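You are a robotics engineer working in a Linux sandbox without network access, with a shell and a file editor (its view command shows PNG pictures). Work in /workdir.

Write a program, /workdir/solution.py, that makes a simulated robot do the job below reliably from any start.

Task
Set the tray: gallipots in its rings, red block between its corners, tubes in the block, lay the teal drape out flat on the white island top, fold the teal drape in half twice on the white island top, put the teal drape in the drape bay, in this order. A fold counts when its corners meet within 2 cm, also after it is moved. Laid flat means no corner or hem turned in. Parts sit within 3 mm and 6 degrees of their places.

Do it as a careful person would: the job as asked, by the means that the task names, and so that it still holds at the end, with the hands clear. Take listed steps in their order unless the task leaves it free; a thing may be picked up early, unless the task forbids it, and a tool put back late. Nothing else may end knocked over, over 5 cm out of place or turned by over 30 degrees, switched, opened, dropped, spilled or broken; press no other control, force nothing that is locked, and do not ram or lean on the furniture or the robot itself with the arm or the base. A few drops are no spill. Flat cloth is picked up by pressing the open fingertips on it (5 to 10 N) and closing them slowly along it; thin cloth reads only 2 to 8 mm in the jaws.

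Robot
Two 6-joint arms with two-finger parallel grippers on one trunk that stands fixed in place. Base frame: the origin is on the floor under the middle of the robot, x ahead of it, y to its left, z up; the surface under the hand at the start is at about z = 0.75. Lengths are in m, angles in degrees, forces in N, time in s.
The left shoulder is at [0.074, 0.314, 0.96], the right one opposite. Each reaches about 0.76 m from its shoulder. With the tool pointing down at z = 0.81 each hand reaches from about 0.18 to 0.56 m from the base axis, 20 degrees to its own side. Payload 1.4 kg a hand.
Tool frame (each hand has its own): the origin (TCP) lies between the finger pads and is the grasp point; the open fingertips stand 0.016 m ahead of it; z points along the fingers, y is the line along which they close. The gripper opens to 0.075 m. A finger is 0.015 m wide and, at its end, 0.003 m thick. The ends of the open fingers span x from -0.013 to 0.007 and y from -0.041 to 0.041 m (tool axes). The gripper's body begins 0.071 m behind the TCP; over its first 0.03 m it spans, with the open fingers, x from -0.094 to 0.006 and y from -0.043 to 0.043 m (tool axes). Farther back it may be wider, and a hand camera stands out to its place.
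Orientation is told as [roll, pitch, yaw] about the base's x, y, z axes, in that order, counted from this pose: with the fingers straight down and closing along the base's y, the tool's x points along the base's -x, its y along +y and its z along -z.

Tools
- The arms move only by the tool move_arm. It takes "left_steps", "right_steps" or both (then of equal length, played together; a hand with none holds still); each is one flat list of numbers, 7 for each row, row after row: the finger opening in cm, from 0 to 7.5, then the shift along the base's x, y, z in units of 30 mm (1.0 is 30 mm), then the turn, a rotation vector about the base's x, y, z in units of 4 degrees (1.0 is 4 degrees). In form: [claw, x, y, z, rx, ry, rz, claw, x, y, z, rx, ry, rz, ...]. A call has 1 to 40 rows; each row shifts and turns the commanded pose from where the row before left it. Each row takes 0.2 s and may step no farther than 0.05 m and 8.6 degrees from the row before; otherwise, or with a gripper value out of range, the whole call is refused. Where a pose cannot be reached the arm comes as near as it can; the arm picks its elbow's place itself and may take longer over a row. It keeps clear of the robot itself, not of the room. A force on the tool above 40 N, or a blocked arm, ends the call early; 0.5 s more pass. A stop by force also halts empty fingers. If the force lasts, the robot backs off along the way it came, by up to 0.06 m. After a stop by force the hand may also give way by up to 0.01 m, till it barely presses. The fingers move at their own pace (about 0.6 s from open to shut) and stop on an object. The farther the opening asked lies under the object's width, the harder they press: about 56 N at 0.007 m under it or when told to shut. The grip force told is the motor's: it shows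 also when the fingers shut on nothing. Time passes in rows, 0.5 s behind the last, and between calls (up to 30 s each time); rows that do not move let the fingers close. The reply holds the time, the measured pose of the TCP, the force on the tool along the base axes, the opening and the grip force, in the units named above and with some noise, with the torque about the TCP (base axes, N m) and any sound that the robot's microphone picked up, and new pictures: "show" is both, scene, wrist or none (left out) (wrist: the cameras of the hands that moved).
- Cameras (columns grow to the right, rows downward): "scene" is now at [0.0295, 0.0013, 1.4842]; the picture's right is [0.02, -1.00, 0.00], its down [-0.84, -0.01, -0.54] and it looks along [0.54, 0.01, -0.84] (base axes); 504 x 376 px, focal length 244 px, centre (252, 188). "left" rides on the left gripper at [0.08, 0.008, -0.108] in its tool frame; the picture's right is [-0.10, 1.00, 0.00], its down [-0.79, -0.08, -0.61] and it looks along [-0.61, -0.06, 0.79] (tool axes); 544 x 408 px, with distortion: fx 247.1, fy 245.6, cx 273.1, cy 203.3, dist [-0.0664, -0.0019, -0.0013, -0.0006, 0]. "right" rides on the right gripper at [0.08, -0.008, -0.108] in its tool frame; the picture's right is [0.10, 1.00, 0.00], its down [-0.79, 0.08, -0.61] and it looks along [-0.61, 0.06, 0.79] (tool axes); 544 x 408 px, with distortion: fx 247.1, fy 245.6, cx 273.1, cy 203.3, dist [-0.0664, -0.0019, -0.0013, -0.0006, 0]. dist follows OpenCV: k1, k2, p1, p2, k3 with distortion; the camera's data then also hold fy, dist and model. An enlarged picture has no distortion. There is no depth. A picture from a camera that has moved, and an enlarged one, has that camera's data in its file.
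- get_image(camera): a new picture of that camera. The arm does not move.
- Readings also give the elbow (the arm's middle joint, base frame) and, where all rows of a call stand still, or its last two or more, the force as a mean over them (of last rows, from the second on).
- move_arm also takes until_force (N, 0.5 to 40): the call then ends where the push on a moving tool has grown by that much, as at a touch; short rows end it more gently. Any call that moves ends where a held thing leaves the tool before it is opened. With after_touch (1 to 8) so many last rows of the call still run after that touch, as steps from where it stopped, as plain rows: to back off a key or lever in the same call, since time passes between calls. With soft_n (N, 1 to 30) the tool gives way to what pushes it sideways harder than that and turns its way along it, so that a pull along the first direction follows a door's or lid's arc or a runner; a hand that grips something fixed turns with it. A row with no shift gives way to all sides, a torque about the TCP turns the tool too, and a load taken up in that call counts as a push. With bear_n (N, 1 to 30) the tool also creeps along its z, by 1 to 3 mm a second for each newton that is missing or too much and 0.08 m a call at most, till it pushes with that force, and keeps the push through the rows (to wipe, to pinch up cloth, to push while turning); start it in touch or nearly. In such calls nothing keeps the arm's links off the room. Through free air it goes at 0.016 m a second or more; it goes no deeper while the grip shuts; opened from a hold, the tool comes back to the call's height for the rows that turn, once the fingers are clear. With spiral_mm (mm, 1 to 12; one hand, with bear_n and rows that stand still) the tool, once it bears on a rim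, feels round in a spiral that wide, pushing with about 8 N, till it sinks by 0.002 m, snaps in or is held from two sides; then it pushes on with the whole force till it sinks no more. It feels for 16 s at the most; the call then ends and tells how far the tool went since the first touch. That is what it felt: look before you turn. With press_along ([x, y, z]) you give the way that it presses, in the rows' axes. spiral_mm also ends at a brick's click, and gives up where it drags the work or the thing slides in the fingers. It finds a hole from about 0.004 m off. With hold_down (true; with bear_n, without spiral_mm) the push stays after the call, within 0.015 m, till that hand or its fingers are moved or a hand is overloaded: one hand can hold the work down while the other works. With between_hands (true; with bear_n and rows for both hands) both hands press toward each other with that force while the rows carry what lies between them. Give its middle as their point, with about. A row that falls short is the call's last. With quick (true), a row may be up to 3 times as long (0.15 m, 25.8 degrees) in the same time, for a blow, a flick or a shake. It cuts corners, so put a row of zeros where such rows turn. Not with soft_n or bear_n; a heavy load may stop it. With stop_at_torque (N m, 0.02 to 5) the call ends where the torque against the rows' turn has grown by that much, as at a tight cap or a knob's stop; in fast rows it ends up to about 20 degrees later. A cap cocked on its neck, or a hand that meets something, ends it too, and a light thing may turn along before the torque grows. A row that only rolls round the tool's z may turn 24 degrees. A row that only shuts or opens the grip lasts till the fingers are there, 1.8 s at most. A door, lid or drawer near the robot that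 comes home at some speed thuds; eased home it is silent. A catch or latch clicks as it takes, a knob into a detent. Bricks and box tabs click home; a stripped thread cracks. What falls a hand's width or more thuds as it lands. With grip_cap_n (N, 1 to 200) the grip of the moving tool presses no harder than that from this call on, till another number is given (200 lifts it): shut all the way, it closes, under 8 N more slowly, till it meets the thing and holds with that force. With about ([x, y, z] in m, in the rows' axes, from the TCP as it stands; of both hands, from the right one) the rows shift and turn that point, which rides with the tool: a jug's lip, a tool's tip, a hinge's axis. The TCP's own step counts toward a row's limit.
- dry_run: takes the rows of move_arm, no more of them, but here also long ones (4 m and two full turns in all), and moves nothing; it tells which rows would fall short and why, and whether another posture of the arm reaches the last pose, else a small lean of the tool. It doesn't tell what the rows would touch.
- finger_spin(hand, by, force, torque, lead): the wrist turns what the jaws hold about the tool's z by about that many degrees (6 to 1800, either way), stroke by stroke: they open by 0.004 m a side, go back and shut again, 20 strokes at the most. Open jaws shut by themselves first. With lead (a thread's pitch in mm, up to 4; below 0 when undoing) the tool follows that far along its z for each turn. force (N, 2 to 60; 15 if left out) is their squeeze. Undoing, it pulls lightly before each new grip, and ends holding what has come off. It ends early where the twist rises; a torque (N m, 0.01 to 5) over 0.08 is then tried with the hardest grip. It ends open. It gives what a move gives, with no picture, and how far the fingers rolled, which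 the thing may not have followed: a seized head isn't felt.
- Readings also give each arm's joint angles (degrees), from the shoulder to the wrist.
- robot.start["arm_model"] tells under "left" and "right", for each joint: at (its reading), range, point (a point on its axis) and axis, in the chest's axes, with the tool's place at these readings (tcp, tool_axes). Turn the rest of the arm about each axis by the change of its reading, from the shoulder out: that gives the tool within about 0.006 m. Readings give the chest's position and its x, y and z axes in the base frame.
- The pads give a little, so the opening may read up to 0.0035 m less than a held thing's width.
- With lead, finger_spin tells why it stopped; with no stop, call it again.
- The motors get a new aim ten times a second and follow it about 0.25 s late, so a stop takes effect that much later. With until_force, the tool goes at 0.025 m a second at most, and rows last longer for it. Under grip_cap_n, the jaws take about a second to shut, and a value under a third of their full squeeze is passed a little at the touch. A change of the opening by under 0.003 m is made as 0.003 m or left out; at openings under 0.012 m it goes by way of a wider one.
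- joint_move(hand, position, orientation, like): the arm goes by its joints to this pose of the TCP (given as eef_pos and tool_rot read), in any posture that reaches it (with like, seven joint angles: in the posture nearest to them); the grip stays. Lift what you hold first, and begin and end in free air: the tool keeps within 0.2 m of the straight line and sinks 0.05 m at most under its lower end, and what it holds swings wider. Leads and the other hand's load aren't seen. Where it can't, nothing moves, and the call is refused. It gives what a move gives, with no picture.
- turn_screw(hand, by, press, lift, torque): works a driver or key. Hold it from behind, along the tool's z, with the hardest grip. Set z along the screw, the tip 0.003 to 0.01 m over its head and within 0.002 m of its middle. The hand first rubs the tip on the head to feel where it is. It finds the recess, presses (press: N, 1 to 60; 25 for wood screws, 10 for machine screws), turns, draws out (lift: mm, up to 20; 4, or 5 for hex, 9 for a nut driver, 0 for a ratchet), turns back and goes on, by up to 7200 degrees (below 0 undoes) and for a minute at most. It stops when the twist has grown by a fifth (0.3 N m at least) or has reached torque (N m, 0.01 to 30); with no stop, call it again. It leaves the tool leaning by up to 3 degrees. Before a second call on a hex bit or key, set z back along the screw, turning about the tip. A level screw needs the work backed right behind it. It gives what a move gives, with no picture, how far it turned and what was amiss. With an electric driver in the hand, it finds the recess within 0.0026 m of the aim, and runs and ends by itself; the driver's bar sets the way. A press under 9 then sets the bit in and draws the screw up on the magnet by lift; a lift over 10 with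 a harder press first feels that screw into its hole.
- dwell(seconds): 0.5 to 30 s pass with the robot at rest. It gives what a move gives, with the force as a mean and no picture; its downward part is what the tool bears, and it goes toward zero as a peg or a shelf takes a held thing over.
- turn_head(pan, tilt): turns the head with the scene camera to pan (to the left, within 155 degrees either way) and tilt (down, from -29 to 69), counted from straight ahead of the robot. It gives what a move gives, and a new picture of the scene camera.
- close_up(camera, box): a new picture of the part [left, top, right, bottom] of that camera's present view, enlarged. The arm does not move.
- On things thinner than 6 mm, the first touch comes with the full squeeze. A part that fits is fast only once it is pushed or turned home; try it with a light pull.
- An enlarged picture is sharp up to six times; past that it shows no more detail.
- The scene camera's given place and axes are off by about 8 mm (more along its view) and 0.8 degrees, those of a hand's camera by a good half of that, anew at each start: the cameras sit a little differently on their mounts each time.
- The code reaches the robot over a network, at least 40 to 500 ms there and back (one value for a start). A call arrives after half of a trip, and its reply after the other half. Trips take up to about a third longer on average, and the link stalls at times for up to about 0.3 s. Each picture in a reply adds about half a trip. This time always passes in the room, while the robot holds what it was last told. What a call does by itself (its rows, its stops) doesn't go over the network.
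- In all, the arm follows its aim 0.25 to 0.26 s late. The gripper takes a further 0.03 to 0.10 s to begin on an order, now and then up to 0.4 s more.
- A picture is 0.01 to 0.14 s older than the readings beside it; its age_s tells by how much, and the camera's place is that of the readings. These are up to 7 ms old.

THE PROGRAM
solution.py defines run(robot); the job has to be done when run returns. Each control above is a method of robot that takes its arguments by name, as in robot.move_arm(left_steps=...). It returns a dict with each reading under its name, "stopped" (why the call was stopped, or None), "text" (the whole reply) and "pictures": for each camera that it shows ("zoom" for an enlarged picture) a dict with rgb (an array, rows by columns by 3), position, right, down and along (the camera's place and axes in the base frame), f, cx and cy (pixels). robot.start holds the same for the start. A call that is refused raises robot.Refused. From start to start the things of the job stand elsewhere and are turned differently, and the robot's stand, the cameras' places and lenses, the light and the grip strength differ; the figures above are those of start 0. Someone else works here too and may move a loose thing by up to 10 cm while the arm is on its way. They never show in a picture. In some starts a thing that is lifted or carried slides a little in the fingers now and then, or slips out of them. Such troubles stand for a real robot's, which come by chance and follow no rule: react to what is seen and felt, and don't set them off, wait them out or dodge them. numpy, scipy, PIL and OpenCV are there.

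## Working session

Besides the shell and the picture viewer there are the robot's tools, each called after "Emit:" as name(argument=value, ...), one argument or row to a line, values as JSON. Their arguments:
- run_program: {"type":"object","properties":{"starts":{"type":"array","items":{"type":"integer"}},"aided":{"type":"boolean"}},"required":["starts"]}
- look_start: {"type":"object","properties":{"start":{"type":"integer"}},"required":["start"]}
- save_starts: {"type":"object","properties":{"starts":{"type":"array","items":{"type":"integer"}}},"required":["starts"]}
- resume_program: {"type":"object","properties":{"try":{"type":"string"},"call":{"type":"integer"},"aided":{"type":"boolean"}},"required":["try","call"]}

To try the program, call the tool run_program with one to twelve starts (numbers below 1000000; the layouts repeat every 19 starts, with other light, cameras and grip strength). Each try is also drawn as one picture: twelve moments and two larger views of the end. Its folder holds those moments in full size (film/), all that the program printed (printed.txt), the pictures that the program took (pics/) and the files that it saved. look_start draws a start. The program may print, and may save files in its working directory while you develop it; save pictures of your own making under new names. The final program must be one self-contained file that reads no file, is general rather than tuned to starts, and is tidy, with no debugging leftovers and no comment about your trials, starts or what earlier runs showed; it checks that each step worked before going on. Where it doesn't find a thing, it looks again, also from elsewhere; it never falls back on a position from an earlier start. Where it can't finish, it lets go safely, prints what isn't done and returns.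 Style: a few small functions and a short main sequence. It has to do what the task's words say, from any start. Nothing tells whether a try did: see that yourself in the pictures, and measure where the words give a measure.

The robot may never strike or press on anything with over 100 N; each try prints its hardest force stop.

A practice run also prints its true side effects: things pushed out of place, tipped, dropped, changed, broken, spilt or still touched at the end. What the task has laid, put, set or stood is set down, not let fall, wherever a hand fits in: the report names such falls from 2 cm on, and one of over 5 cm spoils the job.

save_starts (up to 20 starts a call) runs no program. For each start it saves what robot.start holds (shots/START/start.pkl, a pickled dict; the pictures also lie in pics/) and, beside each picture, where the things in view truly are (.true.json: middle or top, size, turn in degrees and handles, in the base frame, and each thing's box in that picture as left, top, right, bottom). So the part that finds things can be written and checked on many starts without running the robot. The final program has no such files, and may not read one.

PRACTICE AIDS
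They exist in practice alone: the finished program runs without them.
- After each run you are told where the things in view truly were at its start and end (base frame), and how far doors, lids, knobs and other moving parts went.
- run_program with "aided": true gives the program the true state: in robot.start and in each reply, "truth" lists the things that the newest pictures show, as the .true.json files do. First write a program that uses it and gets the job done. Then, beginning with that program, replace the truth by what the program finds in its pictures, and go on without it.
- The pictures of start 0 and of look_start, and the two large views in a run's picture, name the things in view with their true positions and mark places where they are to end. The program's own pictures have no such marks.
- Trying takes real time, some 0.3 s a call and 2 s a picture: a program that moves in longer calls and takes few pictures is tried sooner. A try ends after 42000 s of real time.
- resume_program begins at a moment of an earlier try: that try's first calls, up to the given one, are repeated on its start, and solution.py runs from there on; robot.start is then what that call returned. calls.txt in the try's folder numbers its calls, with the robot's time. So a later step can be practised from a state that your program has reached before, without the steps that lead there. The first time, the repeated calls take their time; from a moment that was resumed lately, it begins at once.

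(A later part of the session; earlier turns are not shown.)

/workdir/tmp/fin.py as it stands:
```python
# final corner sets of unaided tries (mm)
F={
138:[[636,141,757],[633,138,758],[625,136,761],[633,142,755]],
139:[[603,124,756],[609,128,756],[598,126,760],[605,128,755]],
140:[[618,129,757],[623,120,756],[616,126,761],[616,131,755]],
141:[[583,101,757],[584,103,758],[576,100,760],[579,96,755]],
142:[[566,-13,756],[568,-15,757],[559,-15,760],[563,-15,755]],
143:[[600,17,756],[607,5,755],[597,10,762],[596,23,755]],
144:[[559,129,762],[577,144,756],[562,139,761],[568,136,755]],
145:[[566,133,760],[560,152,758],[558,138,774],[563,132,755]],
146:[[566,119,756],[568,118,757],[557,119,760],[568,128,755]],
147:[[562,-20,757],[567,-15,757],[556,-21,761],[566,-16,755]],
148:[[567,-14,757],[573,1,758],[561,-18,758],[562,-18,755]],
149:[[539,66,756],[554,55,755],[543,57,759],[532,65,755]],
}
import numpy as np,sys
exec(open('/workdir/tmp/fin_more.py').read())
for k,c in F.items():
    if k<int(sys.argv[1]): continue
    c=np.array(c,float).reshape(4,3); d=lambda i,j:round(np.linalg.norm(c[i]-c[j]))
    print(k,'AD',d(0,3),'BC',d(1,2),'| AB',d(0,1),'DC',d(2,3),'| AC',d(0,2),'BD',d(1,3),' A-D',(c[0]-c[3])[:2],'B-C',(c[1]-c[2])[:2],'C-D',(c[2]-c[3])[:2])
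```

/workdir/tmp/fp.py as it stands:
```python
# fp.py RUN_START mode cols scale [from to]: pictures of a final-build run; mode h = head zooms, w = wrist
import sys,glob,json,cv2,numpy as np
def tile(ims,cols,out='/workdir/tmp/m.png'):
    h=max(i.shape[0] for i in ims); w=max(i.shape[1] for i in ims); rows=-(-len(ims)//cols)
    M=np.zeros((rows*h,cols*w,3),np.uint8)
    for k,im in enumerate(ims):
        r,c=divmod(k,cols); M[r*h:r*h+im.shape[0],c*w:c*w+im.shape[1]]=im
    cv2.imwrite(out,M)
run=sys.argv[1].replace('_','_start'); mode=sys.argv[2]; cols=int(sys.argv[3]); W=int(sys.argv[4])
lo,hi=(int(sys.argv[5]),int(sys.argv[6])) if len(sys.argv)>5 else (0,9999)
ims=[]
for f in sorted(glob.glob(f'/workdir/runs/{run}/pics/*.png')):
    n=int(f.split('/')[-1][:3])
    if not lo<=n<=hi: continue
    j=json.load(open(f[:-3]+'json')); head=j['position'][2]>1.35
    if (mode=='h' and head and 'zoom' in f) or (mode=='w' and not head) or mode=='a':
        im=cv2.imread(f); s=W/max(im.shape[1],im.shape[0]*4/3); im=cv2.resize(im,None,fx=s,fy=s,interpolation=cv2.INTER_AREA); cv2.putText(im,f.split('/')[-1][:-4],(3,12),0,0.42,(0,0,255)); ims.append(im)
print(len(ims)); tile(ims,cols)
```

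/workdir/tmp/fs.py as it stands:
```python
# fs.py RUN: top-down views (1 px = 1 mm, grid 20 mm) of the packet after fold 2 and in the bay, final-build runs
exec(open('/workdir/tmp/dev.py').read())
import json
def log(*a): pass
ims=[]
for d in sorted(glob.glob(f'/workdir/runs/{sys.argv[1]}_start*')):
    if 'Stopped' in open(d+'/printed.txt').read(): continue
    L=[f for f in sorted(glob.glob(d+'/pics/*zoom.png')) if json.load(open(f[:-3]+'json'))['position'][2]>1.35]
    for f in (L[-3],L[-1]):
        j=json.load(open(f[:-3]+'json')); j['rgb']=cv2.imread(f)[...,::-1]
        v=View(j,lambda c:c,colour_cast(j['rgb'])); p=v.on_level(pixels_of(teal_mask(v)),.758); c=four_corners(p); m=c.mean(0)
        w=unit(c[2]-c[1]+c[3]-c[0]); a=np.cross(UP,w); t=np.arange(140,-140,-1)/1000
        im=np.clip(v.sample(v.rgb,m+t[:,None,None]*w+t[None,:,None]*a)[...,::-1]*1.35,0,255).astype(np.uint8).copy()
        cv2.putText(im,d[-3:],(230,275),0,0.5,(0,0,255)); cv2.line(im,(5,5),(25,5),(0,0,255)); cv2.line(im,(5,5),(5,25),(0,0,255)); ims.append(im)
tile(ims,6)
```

Emit:
run_program(
  starts=[232,233,234,235,236,237,238,239,240,241,242,243],
)

```text
start 232: the program ran to its end; ended at 744 s after 437 calls; force stops 0; side effects: none; picture: runs/170_start232/film.png
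truly, at the start (base frame, m): steel gallipot middle [0.306, 0.308, 0.765], turned -158.0 degrees; steel gallipot middle [0.438, 0.328, 0.765], turned -105.0 degrees; red tube block middle [0.497, 0.331, 0.764], turned -91.0 degrees; flushing tube middle [0.553, 0.345, 0.794], turned -90.0 degrees; flushing tube middle [0.597, 0.345, 0.794], turned -90.0 degrees; teal drape middle [0.443, -0.259, 0.756], its own corners [[0.305, -0.148, 0.751], [0.378, -0.493, 0.751], [0.554, -0.357, 0.751], [0.486, -0.026, 0.751]], 47% lying open; white island top top [0.525, -0.215, 0.75], turned -90.0 degrees; drape bay top [0.536, 0.13, 0.754], turned -90.0 degrees; transfer tray middle [0.478, 0.13, 0.76], turned -90.0 degrees; island labels drawer middle [0.41, 0.065, 0.617], slid to 0.0 (shut 0.0, open 0.361); white tube stand middle [0.575, 0.345, 0.763], turned -90.0 degrees
truly, at the end (base frame, m): steel gallipot middle [0.35, 0.149, 0.769], turned -164.0 degrees; steel gallipot middle [0.35, 0.218, 0.769], turned -108.0 degrees; red tube block middle [0.35, 0.056, 0.768], turned -90.0 degrees; flushing tube middle [0.35, 0.04, 0.799], turned -147.0 degrees; flushing tube middle [0.35, 0.072, 0.799], turned -146.0 degrees; teal drape middle [0.531, 0.143, 0.762], its own corners [[0.613, 0.04, 0.758], [0.622, 0.052, 0.758], [0.612, 0.043, 0.76], [0.614, 0.04, 0.756]], 24% lying open; white island top top [0.525, -0.215, 0.75], turned -90.0 degrees; drape bay top [0.536, 0.13, 0.754], turned -90.0 degrees; island denuding drawer middle [0.41, -0.545, 0.617], slid to 0.0 (shut 0.0, open 0.361)
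truly, parts that move: island labels drawer slides from 0 (shut) to 361 (open) mm: 0 at the start, 0 to 0 on the way, 0 at the end; island denuding drawer slides from 0 (shut) to 361 (open) mm: 0 at the start, 0 to 0 on the way, 0 at the end; island tissue drawer slides from 0 (shut) to 361 (open) mm: 0 at the start, 0 to 0 on the way, 0 at the end; island blocks drawer slides from 0 (shut) to 361 (open) mm: 0 at the start, 0 to 0 on the way, 0 at the end; island fourth cable flap turns from 0 (shut) to 95 (open) degrees: -0 at the start, -0 to -0 on the way, -0 at the end; island third cable flap turns from 0 (shut) to 95 (open) degrees: -0 at the start, -0 to -0 on the way, -0 at the end

start 233: the program ran to its end; ended at 741 s after 393 calls; force stops 0; side effects: none; picture: runs/170_start233/film.png
truly, at the start (base frame, m): steel gallipot middle [0.297, 0.436, 0.765], turned -108.0 degrees; steel gallipot middle [0.391, 0.409, 0.765], turned -100.0 degrees; red tube block middle [0.505, 0.425, 0.764], turned -90.0 degrees; flushing tube middle [0.578, 0.427, 0.794], turned -68.0 degrees; flushing tube middle [0.619, 0.443, 0.794], turned -68.0 degrees; teal drape middle [0.461, -0.187, 0.756], its own corners [[0.399, -0.021, 0.751], [0.286, -0.355, 0.751], [0.508, -0.327, 0.751], [0.617, -0.009, 0.751]], 48% lying open; white island top top [0.525, -0.115, 0.75], turned -90.0 degrees; drape bay top [0.536, 0.23, 0.754], turned -90.0 degrees; transfer tray middle [0.478, 0.23, 0.76], turned -90.0 degrees; island labels drawer middle [0.41, 0.165, 0.617], slid to 0.0 (shut 0.0, open 0.361)
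truly, at the end (base frame, m): steel gallipot middle [0.349, 0.318, 0.77], turned -137.0 degrees; steel gallipot middle [0.349, 0.248, 0.769], turned -117.0 degrees; red tube block middle [0.35, 0.155, 0.768], turned -89.0 degrees; flushing tube middle [0.35, 0.139, 0.799], turned -128.0 degrees; flushing tube middle [0.349, 0.17, 0.799], turned -130.0 degrees; teal drape middle [0.533, 0.23, 0.76], its own corners [[0.612, 0.123, 0.756], [0.613, 0.127, 0.758], [0.599, 0.125, 0.76], [0.609, 0.12, 0.755]], 25% lying open; white island top top [0.525, -0.115, 0.75], turned -90.0 degrees; drape bay top [0.536, 0.23, 0.754], turned -90.0 degrees; yellow carry incubator lid middle [0.379, -0.855, 0.913], turned to -0.0 degrees (shut 0.0, open 95.0); yellow carry incubator middle [0.39, -0.855, 0.838], turned 90.0 degrees; island denuding drawer middle [0.41, -0.445, 0.617], slid to 0.0 (shut 0.0, open 0.361)
truly, parts that move: island labels drawer slides from 0 (shut) to 361 (open) mm: 0 at the start, 0 to 0 on the way, 0 at the end; yellow carry incubator lid turns from 0 (shut) to 95 (open) degrees: -0 at the start, -0 to -0 on the way, -0 at the end; island denuding drawer slides from 0 (shut) to 361 (open) mm: 0 at the start, 0 to 0 on the way, 0 at the end; island tissue drawer slides from 0 (shut) to 361 (open) mm: 0 at the start, 0 to 0 on the way, 0 at the end; island fourth cable flap turns from 0 (shut) to 95 (open) degrees: -0 at the start, -0 to -0 on the way, -0 at the end; island blocks drawer slides from 0 (shut) to 361 (open) mm: 0 at the start, 0 to 0 on the way, 0 at the end; yellow carry incubator power switch turns from -11 (shut) to 11 (open) degrees: -11 at the start, -11 to -11 on the way, -11 at the end; island third cable flap turns from 0 (shut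) to 95 (open) degrees: -0 at the start, -0 to -0 on the way, -0 at the end

start 234: the program ran to its end; ended at 613 s after 389 calls; force stops 0; side effects: none; picture: runs/170_start234/film.png
truly, at the start (base frame, m): steel gallipot middle [0.335, 0.45, 0.765], turned -66.0 degrees; steel gallipot middle [0.407, 0.444, 0.765], turned -100.0 degrees; red tube block middle [0.478, 0.443, 0.764], turned -91.0 degrees; flushing tube middle [0.542, 0.437, 0.794], turned -93.0 degrees; flushing tube middle [0.586, 0.435, 0.794], turned -93.0 degrees; teal drape middle [0.432, -0.176, 0.756], its own corners [[0.348, -0.021, 0.751], [0.283, -0.368, 0.751], [0.497, -0.309, 0.751], [0.562, 0.022, 0.751]], 48% lying open; white island top top [0.525, -0.115, 0.75], turned -90.0 degrees; drape bay top [0.536, 0.23, 0.754], turned -90.0 degrees; transfer tray middle [0.478, 0.23, 0.76], turned -90.0 degrees; island labels drawer middle [0.41, 0.165, 0.617], slid to 0.0 (shut 0.0, open 0.361); white tube stand middle [0.564, 0.436, 0.763], turned -93.0 degrees
truly, at the end (base frame, m): steel gallipot middle [0.35, 0.247, 0.769], turned -94.0 degrees; steel gallipot middle [0.349, 0.318, 0.769], turned -123.0 degrees; red tube block middle [0.349, 0.156, 0.768], turned -91.0 degrees; flushing tube middle [0.35, 0.14, 0.799], turned -157.0 degrees; flushing tube middle [0.35, 0.172, 0.799], turned -156.0 degrees; teal drape middle [0.525, 0.24, 0.76], its own corners [[0.61, 0.139, 0.758], [0.607, 0.138, 0.759], [0.6, 0.137, 0.761], [0.61, 0.139, 0.755]], 24% lying open; white island top top [0.525, -0.115, 0.75], turned -90.0 degrees; drape bay top [0.536, 0.23, 0.754], turned -90.0 degrees; yellow carry incubator lid middle [0.379, -0.855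, 0.913], turned to -0.0 degrees (shut 0.0, open 95.0); island denuding drawer middle [0.41, -0.445, 0.617], slid to 0.0 (shut 0.0, open 0.361); yellow carry incubator middle [0.39, -0.855, 0.838], turned 90.0 degrees; white tube stand middle [0.561, 0.436, 0.763], turned -93.0 degrees
truly, parts that move: island labels drawer slides from 0 (shut) to 361 (open) mm: 0 at the start, 0 to 0 on the way, 0 at the end; island denuding drawer slides from 0 (shut) to 361 (open) mm: 0 at the start, 0 to 0 on the way, 0 at the end; yellow carry incubator lid turns from 0 (shut) to 95 (open) degrees: -0 at the start, -0 to -0 on the way, -0 at the end; island tissue drawer slides from 0 (shut) to 361 (open) mm: 0 at the start, 0 to 0 on the way, 0 at the end; island blocks drawer slides from 0 (shut) to 361 (open) mm: 0 at the start, 0 to 0 on the way, 0 at the end; island fourth cable flap turns from 0 (shut) to 95 (open) degrees: -0 at the start, -0 to -0 on the way, -0 at the end; island third cable flap turns from 0 (shut) to 95 (open) degrees: -0 at the start, -0 to -0 on the way, -0 at the end

start 235: the program ran to its end; ended at 648 s after 419 calls; force stops 0; side effects: none; picture: runs/170_start235/film.png
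truly, at the start (base frame, m): steel gallipot middle [0.292, 0.447, 0.765], turned -98.0 degrees; steel gallipot middle [0.354, 0.402, 0.765], turned -90.0 degrees; red tube block middle [0.469, 0.431, 0.764], turned -92.0 degrees; flushing tube middle [0.595, 0.449, 0.794], turned -102.0 degrees; flushing tube middle [0.638, 0.44, 0.794], turned -102.0 degrees; teal drape middle [0.428, -0.198, 0.756], its own corners [[0.322, -0.057, 0.751], [0.308, -0.41, 0.751], [0.512, -0.32, 0.751], [0.527, 0.017, 0.751]], 47% lying open; white island top top [0.525, -0.115, 0.75], turned -90.0 degrees; drape bay top [0.536, 0.23, 0.754], turned -90.0 degrees; transfer tray middle [0.478, 0.23, 0.76], turned -90.0 degrees; island labels drawer middle [0.41, 0.165, 0.617], slid to 0.0 (shut 0.0, open 0.361)
truly, at the end (base frame, m): steel gallipot middle [0.35, 0.317, 0.769], turned -121.0 degrees; steel gallipot middle [0.349, 0.248, 0.769], turned -109.0 degrees; red tube block middle [0.35, 0.155, 0.768], turned -91.0 degrees; flushing tube middle [0.35, 0.14, 0.799], turned -168.0 degrees; flushing tube middle [0.35, 0.171, 0.799], turned -166.0 degrees; teal drape middle [0.528, 0.236, 0.761], its own corners [[0.61, 0.135, 0.756], [0.612, 0.135, 0.758], [0.603, 0.135, 0.762], [0.608, 0.135, 0.755]], 24% lying open; white island top top [0.525, -0.115, 0.75], turned -90.0 degrees; drape bay top [0.536, 0.23, 0.754], turned -90.0 degrees; yellow carry incubator lid middle [0.379, -0.855, 0.913], turned to -0.0 degrees (shut 0.0, open 95.0); island denuding drawer middle [0.41, -0.445, 0.617], slid to 0.0 (shut 0.0, open 0.361); yellow carry incubator middle [0.39, -0.855, 0.838], turned 90.0 degrees; yellow carry incubator power switch middle [0.522, -0.793, 0.807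], turned to -11.0 degrees (shut -11.0, open 11.0)
truly, parts that move: island labels drawer slides from 0 (shut) to 361 (open) mm: 0 at the start, 0 to 0 on the way, 0 at the end; island denuding drawer slides from 0 (shut) to 361 (open) mm: 0 at the start, 0 to 0 on the way, 0 at the end; yellow carry incubator lid turns from 0 (shut) to 95 (open) degrees: -0 at the start, -0 to -0 on the way, -0 at the end; island tissue drawer slides from 0 (shut) to 361 (open) mm: 0 at the start, 0 to 0 on the way, 0 at the end; yellow carry incubator power switch turns from -11 (shut) to 11 (open) degrees: -11 at the start, -11 to -11 on the way, -11 at the end; island blocks drawer slides from 0 (shut) to 361 (open) mm: 0 at the start, 0 to 0 on the way, 0 at the end; island fourth cable flap turns from 0 (shut) to 95 (open) degrees: -0 at the start, -0 to -0 on the way, -0 at the end; island third cable flap turns from 0 (shut) to 95 (open) degrees: -0 at the start, -0 to -0 on the way, -0 at the end

start 236: the program ran to its end; ended at 763 s after 425 calls; force stops 0; side effects: none; picture: runs/170_start236/film.png
truly, at the start (base frame, m): steel gallipot middle [0.248, 0.361, 0.765], turned -91.0 degrees; steel gallipot middle [0.371, 0.371, 0.765], turned -70.0 degrees; red tube block middle [0.494, 0.393, 0.764], turned -120.0 degrees; flushing tube middle [0.58, 0.377, 0.794], turned -67.0 degrees; flushing tube middle [0.621, 0.395, 0.794], turned -67.0 degrees; teal drape middle [0.418, -0.247, 0.756], its own corners [[0.322, -0.099, 0.751], [0.283, -0.45, 0.751], [0.492, -0.375, 0.751], [0.533, -0.041, 0.751]], 48% lying open; white island top top [0.475, -0.165, 0.75], turned -90.0 degrees; drape bay top [0.486, 0.18, 0.754], turned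 -90.0 degrees; transfer tray middle [0.428, 0.18, 0.76], turned -90.0 degrees; island labels drawer middle [0.36, 0.115, 0.617], slid to 0.0 (shut 0.0, open 0.361)
truly, at the end (base frame, m): steel gallipot middle [0.3, 0.198, 0.769], turned -106.0 degrees; steel gallipot middle [0.3, 0.268, 0.769], turned -82.0 degrees; red tube block middle [0.299, 0.104, 0.768], turned -90.0 degrees; flushing tube middle [0.299, 0.088, 0.799], turned -125.0 degrees; flushing tube middle [0.299, 0.121, 0.799], turned -125.0 degrees; teal drape middle [0.48, 0.188, 0.76], its own corners [[0.56, 0.081, 0.757], [0.565, 0.088, 0.758], [0.55, 0.085, 0.76], [0.557, 0.081, 0.755]], 26% lying open; white island top top [0.475, -0.165, 0.75], turned -90.0 degrees; drape bay top [0.486, 0.18, 0.754], turned -90.0 degrees; island denuding drawer middle [0.36, -0.495, 0.617], slid to 0.0 (shut 0.0, open 0.361); yellow carry incubator lid middle [0.329, -0.905, 0.913], turned to -0.0 degrees (shut 0.0, open 95.0); yellow carry incubator middle [0.34, -0.905, 0.838], turned 90.0 degrees
truly, parts that move: island labels drawer slides from 0 (shut) to 361 (open) mm: 0 at the start, 0 to 0 on the way, 0 at the end; island denuding drawer slides from 0 (shut) to 361 (open) mm: 0 at the start, 0 to 0 on the way, 0 at the end; yellow carry incubator lid turns from 0 (shut) to 95 (open) degrees: -0 at the start, -0 to -0 on the way, -0 at the end; island tissue drawer slides from 0 (shut) to 361 (open) mm: 0 at the start, 0 to 0 on the way, 0 at the end; island blocks drawer slides from 0 (shut) to 361 (open) mm: 0 at the start, 0 to 0 on the way, 0 at the end; island fourth cable flap turns from 0 (shut) to 95 (open) degrees: -0 at the start, -0 to -0 on the way, -0 at the end; island third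 cable flap turns from 0 (shut) to 95 (open) degrees: -0 at the start, -0 to -0 on the way, -0 at the end

start 237: the program ran to its end; ended at 677 s after 442 calls; force stops 0; side effects: none; picture: runs/170_start237/film.png
truly, at the start (base frame, m): steel gallipot middle [0.295, 0.306, 0.765], turned -78.0 degrees; steel gallipot middle [0.361, 0.283, 0.765], turned -91.0 degrees; red tube block middle [0.435, 0.279, 0.764], turned -99.0 degrees; flushing tube middle [0.529, 0.255, 0.794], turned -75.0 degrees; flushing tube middle [0.571, 0.266, 0.794], turned -75.0 degrees; teal drape middle [0.462, -0.344, 0.756], its own corners [[0.314, -0.248, 0.751], [0.423, -0.584, 0.751], [0.583, -0.43, 0.751], [0.482, -0.108, 0.751]], 48% lying open; white island top top [0.475, -0.265, 0.75], turned -90.0 degrees; drape bay top [0.486, 0.08, 0.754], turned -90.0 degrees; transfer tray middle [0.428, 0.08, 0.76], turned -90.0 degrees; island labels drawer middle [0.36, 0.015, 0.617], slid to 0.0 (shut 0.0, open 0.361); white tube stand middle [0.55, 0.261, 0.763], turned -75.0 degrees
truly, at the end (base frame, m): steel gallipot middle [0.299, 0.168, 0.769], turned -79.0 degrees; steel gallipot middle [0.3, 0.099, 0.769], turned -88.0 degrees; red tube block middle [0.3, 0.005, 0.768], turned -90.0 degrees; flushing tube middle [0.3, -0.01, 0.799], turned -119.0 degrees; flushing tube middle [0.3, 0.021, 0.799], turned -122.0 degrees; teal drape middle [0.478, 0.088, 0.76], its own corners [[0.556, -0.017, 0.756], [0.562, -0.013, 0.756], [0.548, -0.018, 0.761], [0.561, -0.013, 0.755]], 25% lying open; white island top top [0.475, -0.265, 0.75], turned -90.0 degrees; drape bay top [0.486, 0.08, 0.754], turned -90.0 degrees; island denuding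 drawer middle [0.36, -0.595, 0.617], slid to 0.0 (shut 0.0, open 0.361)
truly, parts that move: island labels drawer slides from 0 (shut) to 361 (open) mm: 0 at the start, 0 to 0 on the way, 0 at the end; island denuding drawer slides from 0 (shut) to 361 (open) mm: 0 at the start, 0 to 0 on the way, 0 at the end; island third cable flap turns from 0 (shut) to 95 (open) degrees: -0 at the start, -0 to -0 on the way, -0 at the end; island blocks drawer slides from 0 (shut) to 361 (open) mm: 0 at the start, 0 to 0 on the way, 0 at the end; yellow carry incubator latch turns from 0 (shut) to 90 (open) degrees: 0 at the start, 0 to 0 on the way, 0 at the end; island fourth cable flap turns from 0 (shut) to 95 (open) degrees: -0 at the start, -0 to -0 on the way, -0 at the end

start 238: the program ran to its end; ended at 625 s after 430 calls; force stops 0; side effects: none; picture: runs/170_start238/film.png
truly, at the start (base frame, m): steel gallipot middle [0.323, 0.312, 0.765], turned 144.0 degrees; steel gallipot middle [0.421, 0.3, 0.765], turned -82.0 degrees; red tube block middle [0.497, 0.337, 0.764], turned -100.0 degrees; flushing tube middle [0.571, 0.342, 0.794], turned -99.0 degrees; flushing tube middle [0.615, 0.335, 0.794], turned -99.0 degrees; teal drape middle [0.485, -0.261, 0.756], its own corners [[0.338, -0.164, 0.751], [0.444, -0.501, 0.751], [0.605, -0.347, 0.751], [0.507, -0.026, 0.751]], 47% lying open; white island top top [0.525, -0.215, 0.75], turned -90.0 degrees; drape bay top [0.536, 0.13, 0.754], turned -90.0 degrees; transfer tray middle [0.478, 0.13, 0.76], turned -90.0 degrees; white tube stand middle [0.593, 0.339, 0.763], turned -99.0 degrees
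truly, at the end (base frame, m): steel gallipot middle [0.349, 0.149, 0.769], turned 142.0 degrees; steel gallipot middle [0.349, 0.218, 0.77], turned -105.0 degrees; red tube block middle [0.351, 0.055, 0.768], turned -90.0 degrees; flushing tube middle [0.351, 0.038, 0.799], turned -155.0 degrees; flushing tube middle [0.351, 0.071, 0.799], turned -153.0 degrees; teal drape middle [0.534, 0.132, 0.76], its own corners [[0.619, 0.028, 0.757], [0.619, 0.03, 0.758], [0.613, 0.036, 0.761], [0.612, 0.029, 0.755]], 25% lying open; white island top top [0.525, -0.215, 0.75], turned -90.0 degrees; drape bay top [0.536, 0.13, 0.754], turned -90.0 degrees; island denuding drawer middle [0.41, -0.545, 0.617], slid to 0.0 (shut 0.0, open 0.361)
truly, parts that move: island denuding drawer slides from 0 (shut) to 361 (open) mm: 0 at the start, 0 to 0 on the way, 0 at the end; island labels drawer slides from 0 (shut) to 361 (open) mm: 0 at the start, 0 to 0 on the way, 0 at the end; island tissue drawer slides from 0 (shut) to 361 (open) mm: 0 at the start, 0 to 0 on the way, 0 at the end; island blocks drawer slides from 0 (shut) to 361 (open) mm: 0 at the start, 0 to 0 on the way, 0 at the end; island third cable flap turns from 0 (shut) to 95 (open) degrees: -0 at the start, -0 to -0 on the way, -0 at the end; island fourth cable flap turns from 0 (shut) to 95 (open) degrees: -0 at the start, -0 to -0 on the way, -0 at the end

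start 239: the program ran to its end; ended at 714 s after 428 calls; force stops 0; side effects: none; picture: runs/170_start239/film.png
truly, at the start (base frame, m): steel gallipot middle [0.26, 0.421, 0.765], turned 161.0 degrees; steel gallipot middle [0.35, 0.411, 0.765], turned -94.0 degrees; red tube block middle [0.465, 0.419, 0.764], turned 109.0 degrees; flushing tube middle [0.581, 0.422, 0.794], turned -111.0 degrees; flushing tube middle [0.623, 0.407, 0.794], turned -111.0 degrees; teal drape middle [0.469, -0.171, 0.756], its own corners [[0.376, -0.021, 0.751], [0.332, -0.371, 0.751], [0.543, -0.3, 0.751], [0.587, 0.035, 0.751]], 47% lying open; white island top top [0.475, -0.115, 0.75], turned -90.0 degrees; drape bay top [0.486, 0.23, 0.754], turned -90.0 degrees; transfer tray middle [0.428, 0.23, 0.76], turned -90.0 degrees; island labels drawer middle [0.36, 0.165, 0.617], slid to 0.0 (shut 0.0, open 0.361)
truly, at the end (base frame, m): steel gallipot middle [0.299, 0.318, 0.77], turned 135.0 degrees; steel gallipot middle [0.299, 0.248, 0.769], turned -114.0 degrees; red tube block middle [0.3, 0.155, 0.768], turned 89.0 degrees; flushing tube middle [0.3, 0.14, 0.799], turned -175.0 degrees; flushing tube middle [0.299, 0.172, 0.799], turned -169.0 degrees; teal drape middle [0.479, 0.23, 0.761], its own corners [[0.554, 0.127, 0.756], [0.559, 0.121, 0.758], [0.546, 0.121, 0.76], [0.558, 0.131, 0.755]], 26% lying open; white island top top [0.475, -0.115, 0.75], turned -90.0 degrees; drape bay top [0.486, 0.23, 0.754], turned -90.0 degrees; yellow carry incubator lid middle [0.329, -0.855, 0.913], turned to -0.0 degrees (shut 0.0, open 95.0); island denuding drawer middle [0.36, -0.445, 0.617], slid to 0.0 (shut 0.0, open 0.361); yellow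 carry incubator middle [0.34, -0.855, 0.838], turned 90.0 degrees; yellow carry incubator power switch middle [0.472, -0.793, 0.807], turned to -11.0 degrees (shut -11.0, open 11.0); yellow carry incubator latch middle [0.447, -0.855, 0.933], turned to 0.0 degrees (shut 0.0, open 90.0); transfer tray middle [0.428, 0.23, 0.76], turned -90.0 degrees
truly, parts that move: island labels drawer slides from 0 (shut) to 361 (open) mm: 0 at the start, 0 to 0 on the way, 0 at the end; island denuding drawer slides from 0 (shut) to 361 (open) mm: 0 at the start, 0 to 0 on the way, 0 at the end; yellow carry incubator lid turns from 0 (shut) to 95 (open) degrees: -0 at the start, -0 to -0 on the way, -0 at the end; yellow carry incubator latch turns from 0 (shut) to 90 (open) degrees: 0 at the start, 0 to 0 on the way, 0 at the end; island tissue drawer slides from 0 (shut) to 361 (open) mm: 0 at the start, 0 to 0 on the way, 0 at the end; island fourth cable flap turns from 0 (shut) to 95 (open) degrees: -0 at the start, -0 to -0 on the way, -0 at the end; yellow carry incubator power switch turns from -11 (shut) to 11 (open) degrees: -11 at the start, -11 to -11 on the way, -11 at the end; island blocks drawer slides from 0 (shut) to 361 (open) mm: 0 at the start, 0 to 0 on the way, 0 at the end

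start 240: the program ran to its end; ended at 750 s after 423 calls; force stops 0; side effects: none; picture: runs/170_start240/film.png
truly, at the start (base frame, m): steel gallipot middle [0.283, 0.428, 0.765], turned 62.0 degrees; steel gallipot middle [0.395, 0.436, 0.765], turned -93.0 degrees; red tube block middle [0.462, 0.448, 0.764], turned -90.0 degrees; flushing tube middle [0.583, 0.406, 0.794], turned -89.0 degrees; flushing tube middle [0.627, 0.407, 0.794], turned -89.0 degrees; teal drape middle [0.436, -0.18, 0.756], its own corners [[0.328, -0.041, 0.751], [0.319, -0.394, 0.751], [0.522, -0.301, 0.751], [0.532, 0.036, 0.751]], 48% lying open; white island top top [0.475, -0.115, 0.75], turned -90.0 degrees; drape bay top [0.486, 0.23, 0.754], turned -90.0 degrees; transfer tray middle [0.428, 0.23, 0.76], turned -90.0 degrees; island labels drawer middle [0.36, 0.165, 0.617], slid to 0.0 (shut 0.0, open 0.361)
truly, at the end (base frame, m): steel gallipot middle [0.3, 0.247, 0.769], turned 31.0 degrees; steel gallipot middle [0.299, 0.318, 0.769], turned -115.0 degrees; red tube block middle [0.3, 0.156, 0.768], turned -91.0 degrees; flushing tube middle [0.3, 0.14, 0.799], turned -151.0 degrees; flushing tube middle [0.3, 0.172, 0.799], turned -149.0 degrees; teal drape middle [0.478, 0.231, 0.761], its own corners [[0.54, 0.116, 0.76], [0.572, 0.134, 0.755], [0.563, 0.138, 0.759], [0.535, 0.117, 0.755]], 26% lying open; white island top top [0.475, -0.115, 0.75], turned -90.0 degrees; drape bay top [0.486, 0.23, 0.754], turned -90.0 degrees; yellow carry incubator lid middle [0.329, -0.855, 0.913], turned to -0.0 degrees (shut 0.0, open 95.0); yellow carry incubator middle [0.34, -0.855, 0.838], turned 90.0 degrees; island denuding drawer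 middle [0.36, -0.445, 0.617], slid to 0.0 (shut 0.0, open 0.361); yellow carry incubator power switch middle [0.472, -0.793, 0.807], turned to -11.0 degrees (shut -11.0, open 11.0); yellow carry incubator latch middle [0.447, -0.855, 0.933], turned to 0.0 degrees (shut 0.0, open 90.0); transfer tray middle [0.428, 0.23, 0.76], turned -90.0 degrees
truly, parts that move: island labels drawer slides from 0 (shut) to 361 (open) mm: 0 at the start, 0 to 0 on the way, 0 at the end; island denuding drawer slides from 0 (shut) to 361 (open) mm: 0 at the start, 0 to 0 on the way, 0 at the end; yellow carry incubator lid turns from 0 (shut) to 95 (open) degrees: -0 at the start, -0 to -0 on the way, -0 at the end; yellow carry incubator latch turns from 0 (shut) to 90 (open) degrees: 0 at the start, 0 to 0 on the way, 0 at the end; island tissue drawer slides from 0 (shut) to 361 (open) mm: 0 at the start, 0 to 0 on the way, 0 at the end; island fourth cable flap turns from 0 (shut) to 95 (open) degrees: -0 at the start, -0 to -0 on the way, -0 at the end; island blocks drawer slides from 0 (shut) to 361 (open) mm: 0 at the start, 0 to 0 on the way, 0 at the end; island third cable flap turns from 0 (shut) to 95 (open) degrees: -0 at the start, -0 to -0 on the way, -0 at the end

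start 241: the program ran to its end; ended at 682 s after 421 calls; force stops 0; side effects: none; picture: runs/170_start241/film.png
truly, at the start (base frame, m): steel gallipot middle [0.247, 0.454, 0.765], turned 100.0 degrees; steel gallipot middle [0.361, 0.408, 0.765], turned -108.0 degrees; red tube block middle [0.432, 0.428, 0.764], turned -86.0 degrees; flushing tube middle [0.516, 0.416, 0.794], turned -62.0 degrees; flushing tube middle [0.555, 0.437, 0.794], turned -62.0 degrees; teal drape middle [0.36, -0.146, 0.756], its own corners [[0.237, -0.018, 0.751], [0.267, -0.37, 0.751], [0.458, -0.257, 0.751], [0.432, 0.08, 0.751]], 47% lying open; white island top top [0.475, -0.115, 0.75], turned -90.0 degrees; drape bay top [0.486, 0.23, 0.754], turned -90.0 degrees; transfer tray middle [0.428, 0.23, 0.76], turned -90.0 degrees; island labels drawer middle [0.36, 0.165, 0.617], slid to 0.0 (shut 0.0, open 0.361); white tube stand middle [0.535, 0.427, 0.763], turned -62.0 degrees
truly, at the end (base frame, m): steel gallipot middle [0.301, 0.318, 0.769], turned 61.0 degrees; steel gallipot middle [0.301, 0.248, 0.769], turned -128.0 degrees; red tube block middle [0.3, 0.156, 0.768], turned -89.0 degrees; flushing tube middle [0.3, 0.14, 0.799], turned -127.0 degrees; flushing tube middle [0.3, 0.172, 0.799], turned -125.0 degrees; teal drape middle [0.477, 0.229, 0.76], its own corners [[0.549, 0.123, 0.757], [0.554, 0.12, 0.759], [0.544, 0.118, 0.76], [0.55, 0.124, 0.756]], 25% lying open; white island top top [0.475, -0.115, 0.75], turned -90.0 degrees; drape bay top [0.486, 0.23, 0.754], turned -90.0 degrees; yellow carry incubator lid middle [0.329, -0.855, 0.913], turned to -0.0 degrees (shut 0.0, open 95.0); island denuding drawer middle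 [0.36, -0.445, 0.617], slid to 0.0 (shut 0.0, open 0.361); yellow carry incubator middle [0.34, -0.855, 0.838], turned 90.0 degrees; yellow carry incubator power switch middle [0.472, -0.793, 0.807], turned to -11.0 degrees (shut -11.0, open 11.0); white tube stand middle [0.533, 0.426, 0.763], turned -62.0 degrees; yellow carry incubator latch middle [0.447, -0.855, 0.933], turned to 0.0 degrees (shut 0.0, open 90.0); transfer tray middle [0.428, 0.23, 0.76], turned -90.0 degrees
truly, parts that move: island labels drawer slides from 0 (shut) to 361 (open) mm: 0 at the start, 0 to 0 on the way, 0 at the end; island denuding drawer slides from 0 (shut) to 361 (open) mm: 0 at the start, 0 to 0 on the way, 0 at the end; yellow carry incubator lid turns from 0 (shut) to 95 (open) degrees: -0 at the start, -0 to -0 on the way, -0 at the end; yellow carry incubator latch turns from 0 (shut) to 90 (open) degrees: 0 at the start, 0 to 0 on the way, 0 at the end; island tissue drawer slides from 0 (shut) to 361 (open) mm: 0 at the start, 0 to 0 on the way, 0 at the end; island blocks drawer slides from 0 (shut) to 361 (open) mm: 0 at the start, 0 to 0 on the way, 0 at the end; island fourth cable flap turns from 0 (shut) to 95 (open) degrees: -0 at the start, -0 to -0 on the way, -0 at the end; island third cable flap turns from 0 (shut) to 95 (open) degrees: -0 at the start, -0 to -0 on the way, -0 at the end

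start 242: the program ran to its end; ended at 748 s after 485 calls; force stops 0; side effects: none; picture: runs/170_start242/film.png
truly, at the start (base frame, m): steel gallipot middle [0.297, 0.261, 0.765], turned -72.0 degrees; steel gallipot middle [0.381, 0.255, 0.765], turned 105.0 degrees; red tube block middle [0.491, 0.275, 0.764], turned -83.0 degrees; flushing tube middle [0.564, 0.294, 0.794], turned -93.0 degrees; flushing tube middle [0.608, 0.292, 0.794], turned -93.0 degrees; teal drape middle [0.379, -0.332, 0.756], its own corners [[0.26, -0.202, 0.751], [0.279, -0.554, 0.751], [0.473, -0.445, 0.751], [0.458, -0.109, 0.751]], 47% lying open; white island top top [0.475, -0.265, 0.75], turned -90.0 degrees; drape bay top [0.486, 0.08, 0.754], turned -90.0 degrees; transfer tray middle [0.428, 0.08, 0.76], turned -90.0 degrees; island labels drawer middle [0.36, 0.015, 0.617], slid to 0.0 (shut 0.0, open 0.361); white tube stand middle [0.586, 0.293, 0.763], turned -93.0 degrees
truly, at the end (base frame, m): steel gallipot middle [0.299, 0.098, 0.769], turned -41.0 degrees; steel gallipot middle [0.299, 0.168, 0.769], turned 113.0 degrees; red tube block middle [0.299, 0.005, 0.768], turned -89.0 degrees; flushing tube middle [0.3, -0.01, 0.799], turned -148.0 degrees; flushing tube middle [0.299, 0.021, 0.799], turned -143.0 degrees; teal drape middle [0.476, 0.087, 0.761], its own corners [[0.56, -0.014, 0.757], [0.561, -0.01, 0.758], [0.557, -0.012, 0.76], [0.55, -0.028, 0.755]], 24% lying open; white island top top [0.475, -0.265, 0.75], turned -90.0 degrees; drape bay top [0.486, 0.08, 0.754], turned -90.0 degrees; island denuding drawer middle [0.36, -0.595, 0.617], slid to 0.0 (shut 0.0, open 0.361)
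truly, parts that move: island labels drawer slides from 0 (shut) to 361 (open) mm: 0 at the start, 0 to 0 on the way, 0 at the end; island denuding drawer slides from 0 (shut) to 361 (open) mm: 0 at the start, 0 to 0 on the way, 0 at the end; island blocks drawer slides from 0 (shut) to 361 (open) mm: 0 at the start, 0 to 0 on the way, 0 at the end; island fourth cable flap turns from 0 (shut) to 95 (open) degrees: -0 at the start, -0 to -0 on the way, -0 at the end; island third cable flap turns from 0 (shut) to 95 (open) degrees: -0 at the start, -0 to -0 on the way, -0 at the end

start 243: the program ran to its end; ended at 688 s after 473 calls; force stops 0; side effects: none; picture: runs/170_start243/film.png
truly, at the start (base frame, m): steel gallipot middle [0.284, 0.257, 0.765], turned -91.0 degrees; steel gallipot middle [0.36, 0.287, 0.765], turned 32.0 degrees; red tube block middle [0.437, 0.266, 0.764], turned -104.0 degrees; flushing tube middle [0.498, 0.283, 0.794], turned -99.0 degrees; flushing tube middle [0.542, 0.276, 0.794], turned -99.0 degrees; teal drape middle [0.414, -0.339, 0.756], its own corners [[0.265, -0.245, 0.751], [0.379, -0.579, 0.751], [0.537, -0.422, 0.751], [0.43, -0.102, 0.751]], 48% lying open; white island top top [0.475, -0.265, 0.75], turned -90.0 degrees; drape bay top [0.486, 0.08, 0.754], turned -90.0 degrees; transfer tray middle [0.428, 0.08, 0.76], turned -90.0 degrees; white tube stand middle [0.52, 0.279, 0.763], turned -99.0 degrees; island labels drawer middle [0.36, 0.015, 0.617], slid to 0.0 (shut 0.0, open 0.361)
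truly, at the end (base frame, m): steel gallipot middle [0.301, 0.098, 0.769], turned -79.0 degrees; steel gallipot middle [0.3, 0.168, 0.769], turned 34.0 degrees; red tube block middle [0.3, 0.004, 0.768], turned -90.0 degrees; flushing tube middle [0.301, -0.011, 0.799], turned -146.0 degrees; flushing tube middle [0.3, 0.021, 0.799], turned -146.0 degrees; teal drape middle [0.47, 0.086, 0.76], its own corners [[0.544, -0.024, 0.756], [0.539, -0.022, 0.758], [0.53, -0.022, 0.761], [0.541, -0.03, 0.755]], 25% lying open; white island top top [0.475, -0.265, 0.75], turned -90.0 degrees; drape bay top [0.486, 0.08, 0.754], turned -90.0 degrees; island denuding drawer middle [0.36, -0.595, 0.617], slid to 0.0 (shut 0.0, open 0.361)
truly, parts that move: island labels drawer slides from 0 (shut) to 361 (open) mm: 0 at the start, 0 to 0 on the way, 0 at the end; island denuding drawer slides from 0 (shut) to 361 (open) mm: 0 at the start, 0 to 0 on the way, 0 at the end; island tissue drawer slides from 0 (shut) to 361 (open) mm: 0 at the start, 0 to 0 on the way, 0 at the end; island blocks drawer slides from 0 (shut) to 361 (open) mm: 0 at the start, 0 to 0 on the way, 0 at the end; island third cable flap turns from 0 (shut) to 95 (open) degrees: -0 at the start, -0 to -0 on the way, -0 at the end; island fourth cable flap turns from 0 (shut) to 95 (open) degrees: -0 at the start, -0 to -0 on the way, -0 at the end
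```

```bash
cd /workdir && cat >> tmp/fin_more.py <<'E'
F[232]=[613,40,758,622,52,758,612,43,760,614,40,756]
F[233]=[612,123,756,613,127,758,599,125,760,609,120,755]
F[234]=[610,139,758,607,138,759,600,137,761,610,139,755]
F[235]=[610,135,756,612,135,758,603,135,762,608,135,755]
F[236]=[560,81,757,565,88,758,550,85,760,557,81,755]
F[237]=[556,-17,756,562,-13,756,548,-18,761,561,-13,755]
F[238]=[619,28,757,619,30,758,613,36,761,612,29,755]
F[239]=[554,127,756,559,121,758,546,121,760,558,131,755]
F[240]=[540,116,760,572,134,755,563,138,759,535,117,755]
F[241]=[549,123,757,554,120,759,544,118,760,550,124,756]
F[242]=[560,-14,757,561,-10,758,557,-12,760,550,-28,755]
F[243]=[544,-24,756,539,-22,758,530,-22,761,541,-30,755]
E
python3 tmp/fin.py 232; cat runs/170_start*/printed.txt; python3 tmp/fs.py 170
```

```text
232 AD 2 BC 14 | AB 15 DC 5 | AC 4 BD 15  A-D [-1.  0.] B-C [10.  9.] C-D [-2.  3.]
233 AD 4 BC 14 | AB 5 DC 12 | AC 14 BD 9  A-D [3. 3.] B-C [14.  2.] C-D [-10.   5.]
234 AD 3 BC 7 | AB 3 DC 12 | AC 11 BD 5  A-D [0. 0.] B-C [7. 1.] C-D [-10.  -2.]
235 AD 2 BC 10 | AB 3 DC 9 | AC 9 BD 5  A-D [2. 0.] B-C [9. 0.] C-D [-5.  0.]
236 AD 4 BC 15 | AB 9 DC 9 | AC 11 BD 11  A-D [3. 0.] B-C [15.  3.] C-D [-7.  4.]
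237 AD 6 BC 16 | AB 7 DC 15 | AC 9 BD 1  A-D [-5. -4.] B-C [14.  5.] C-D [-13.  -5.]
238 AD 7 BC 9 | AB 2 DC 9 | AC 11 BD 8  A-D [ 7. -1.] B-C [ 6. -6.] C-D [1. 7.]
239 AD 6 BC 13 | AB 8 DC 16 | AC 11 BD 10  A-D [-4. -4.] B-C [13.  0.] C-D [-12. -10.]
240 AD 7 BC 11 | AB 37 DC 35 | AC 32 BD 41  A-D [ 5. -1.] B-C [ 9. -4.] C-D [28. 21.]
241 AD 2 BC 10 | AB 6 DC 9 | AC 8 BD 6  A-D [-1. -1.] B-C [10.  2.] C-D [-6. -6.]
242 AD 17 BC 5 | AB 4 DC 18 | AC 5 BD 21  A-D [10. 14.] B-C [4. 2.] C-D [ 7. 16.]
243 AD 7 BC 9 | AB 6 DC 15 | AC 15 BD 9  A-D [3. 6.] B-C [9. 0.] C-D [-11.   8.]
```

View /workdir/tmp/m.png

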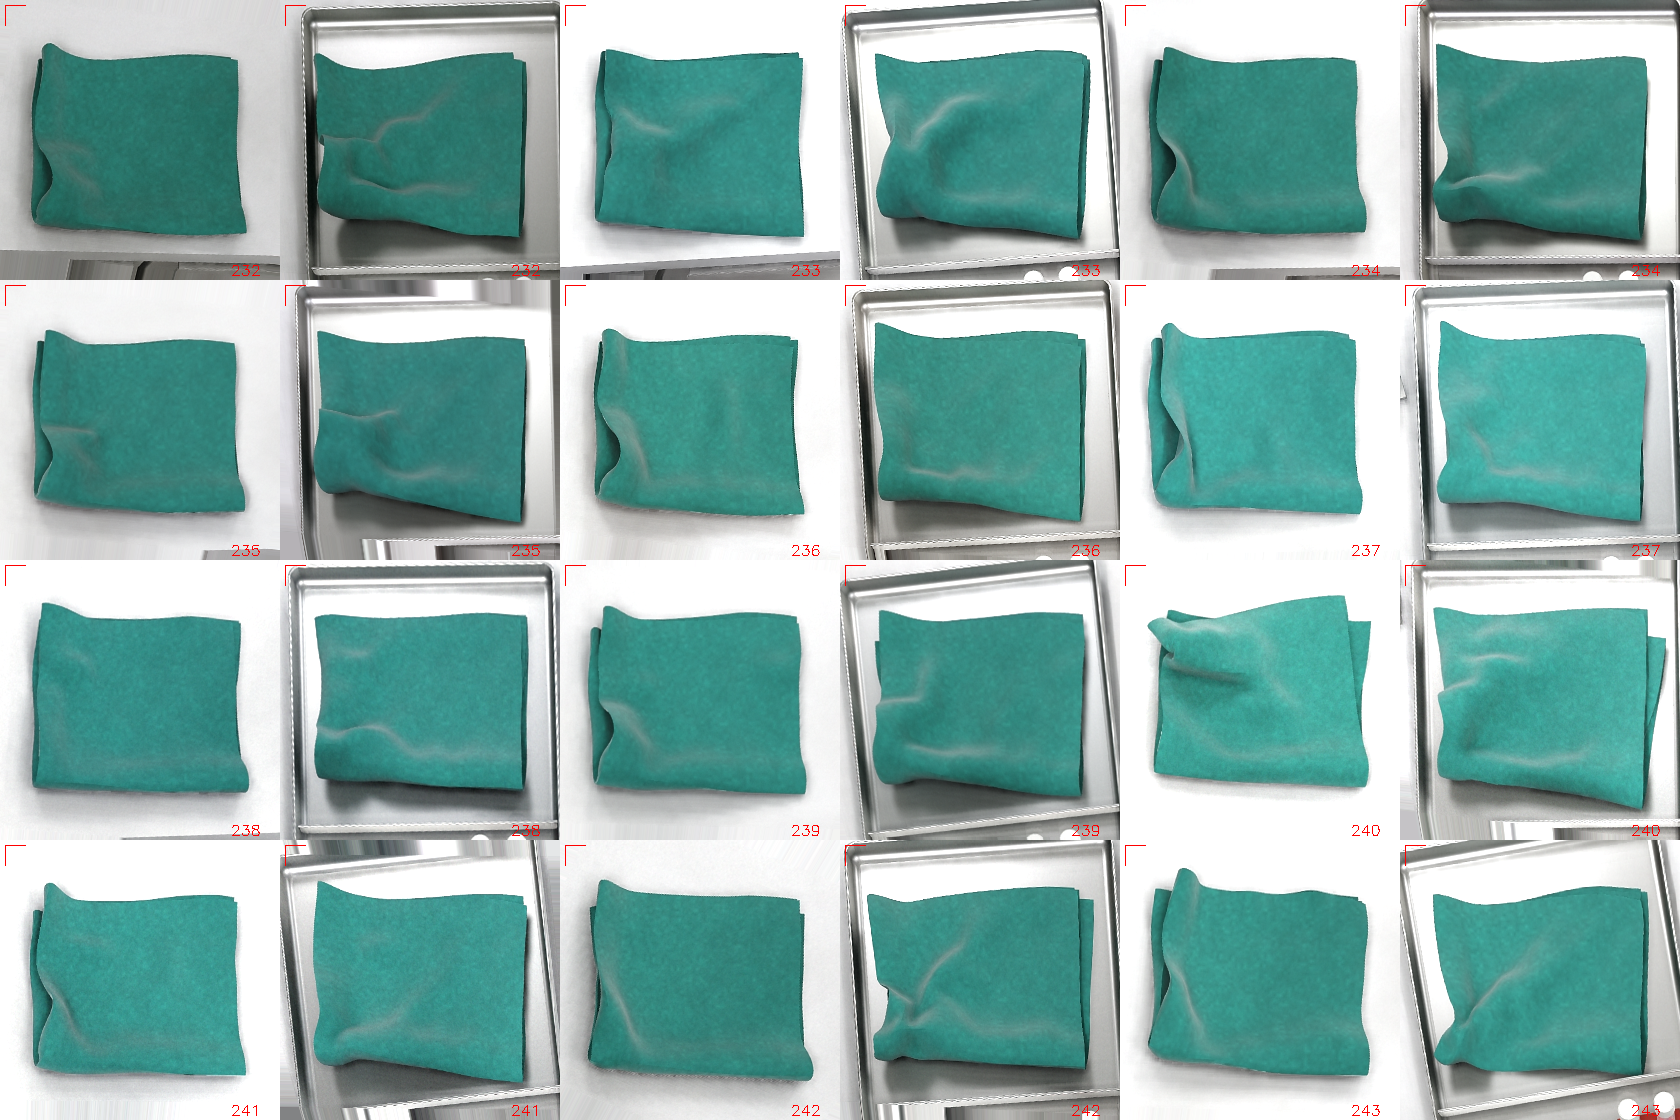

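```bash
cd /workdir && ls runs/170_start240/pics | grep png | tail -40 | tr '\n' ' '; python3 tmp/fp.py 170_240 a 5 360 356 436
```

```text
346_zoom.png 350_right.png 352_right.png 355_right.png 365_scene.png 366_zoom.png 370_left.png 372_left.png 375_left.png 390_right.png 391_left.png 393_right.png 394_left.png 395_zoom.png 397_right.png 398_left.png 399_zoom.png 401_right.png 402_left.png 405_right.png 409_right.png 410_left.png 411_zoom.png 413_right.png 414_left.png 415_zoom.png 417_right.png 418_left.png 421_right.png 429_scene.png 430_zoom.png 431_scene.png 432_zoom.png 433_scene.png 434_zoom.png 443_scene.png 444_zoom.png 446_left.png 464_scene.png 465_zoom.png 31
```

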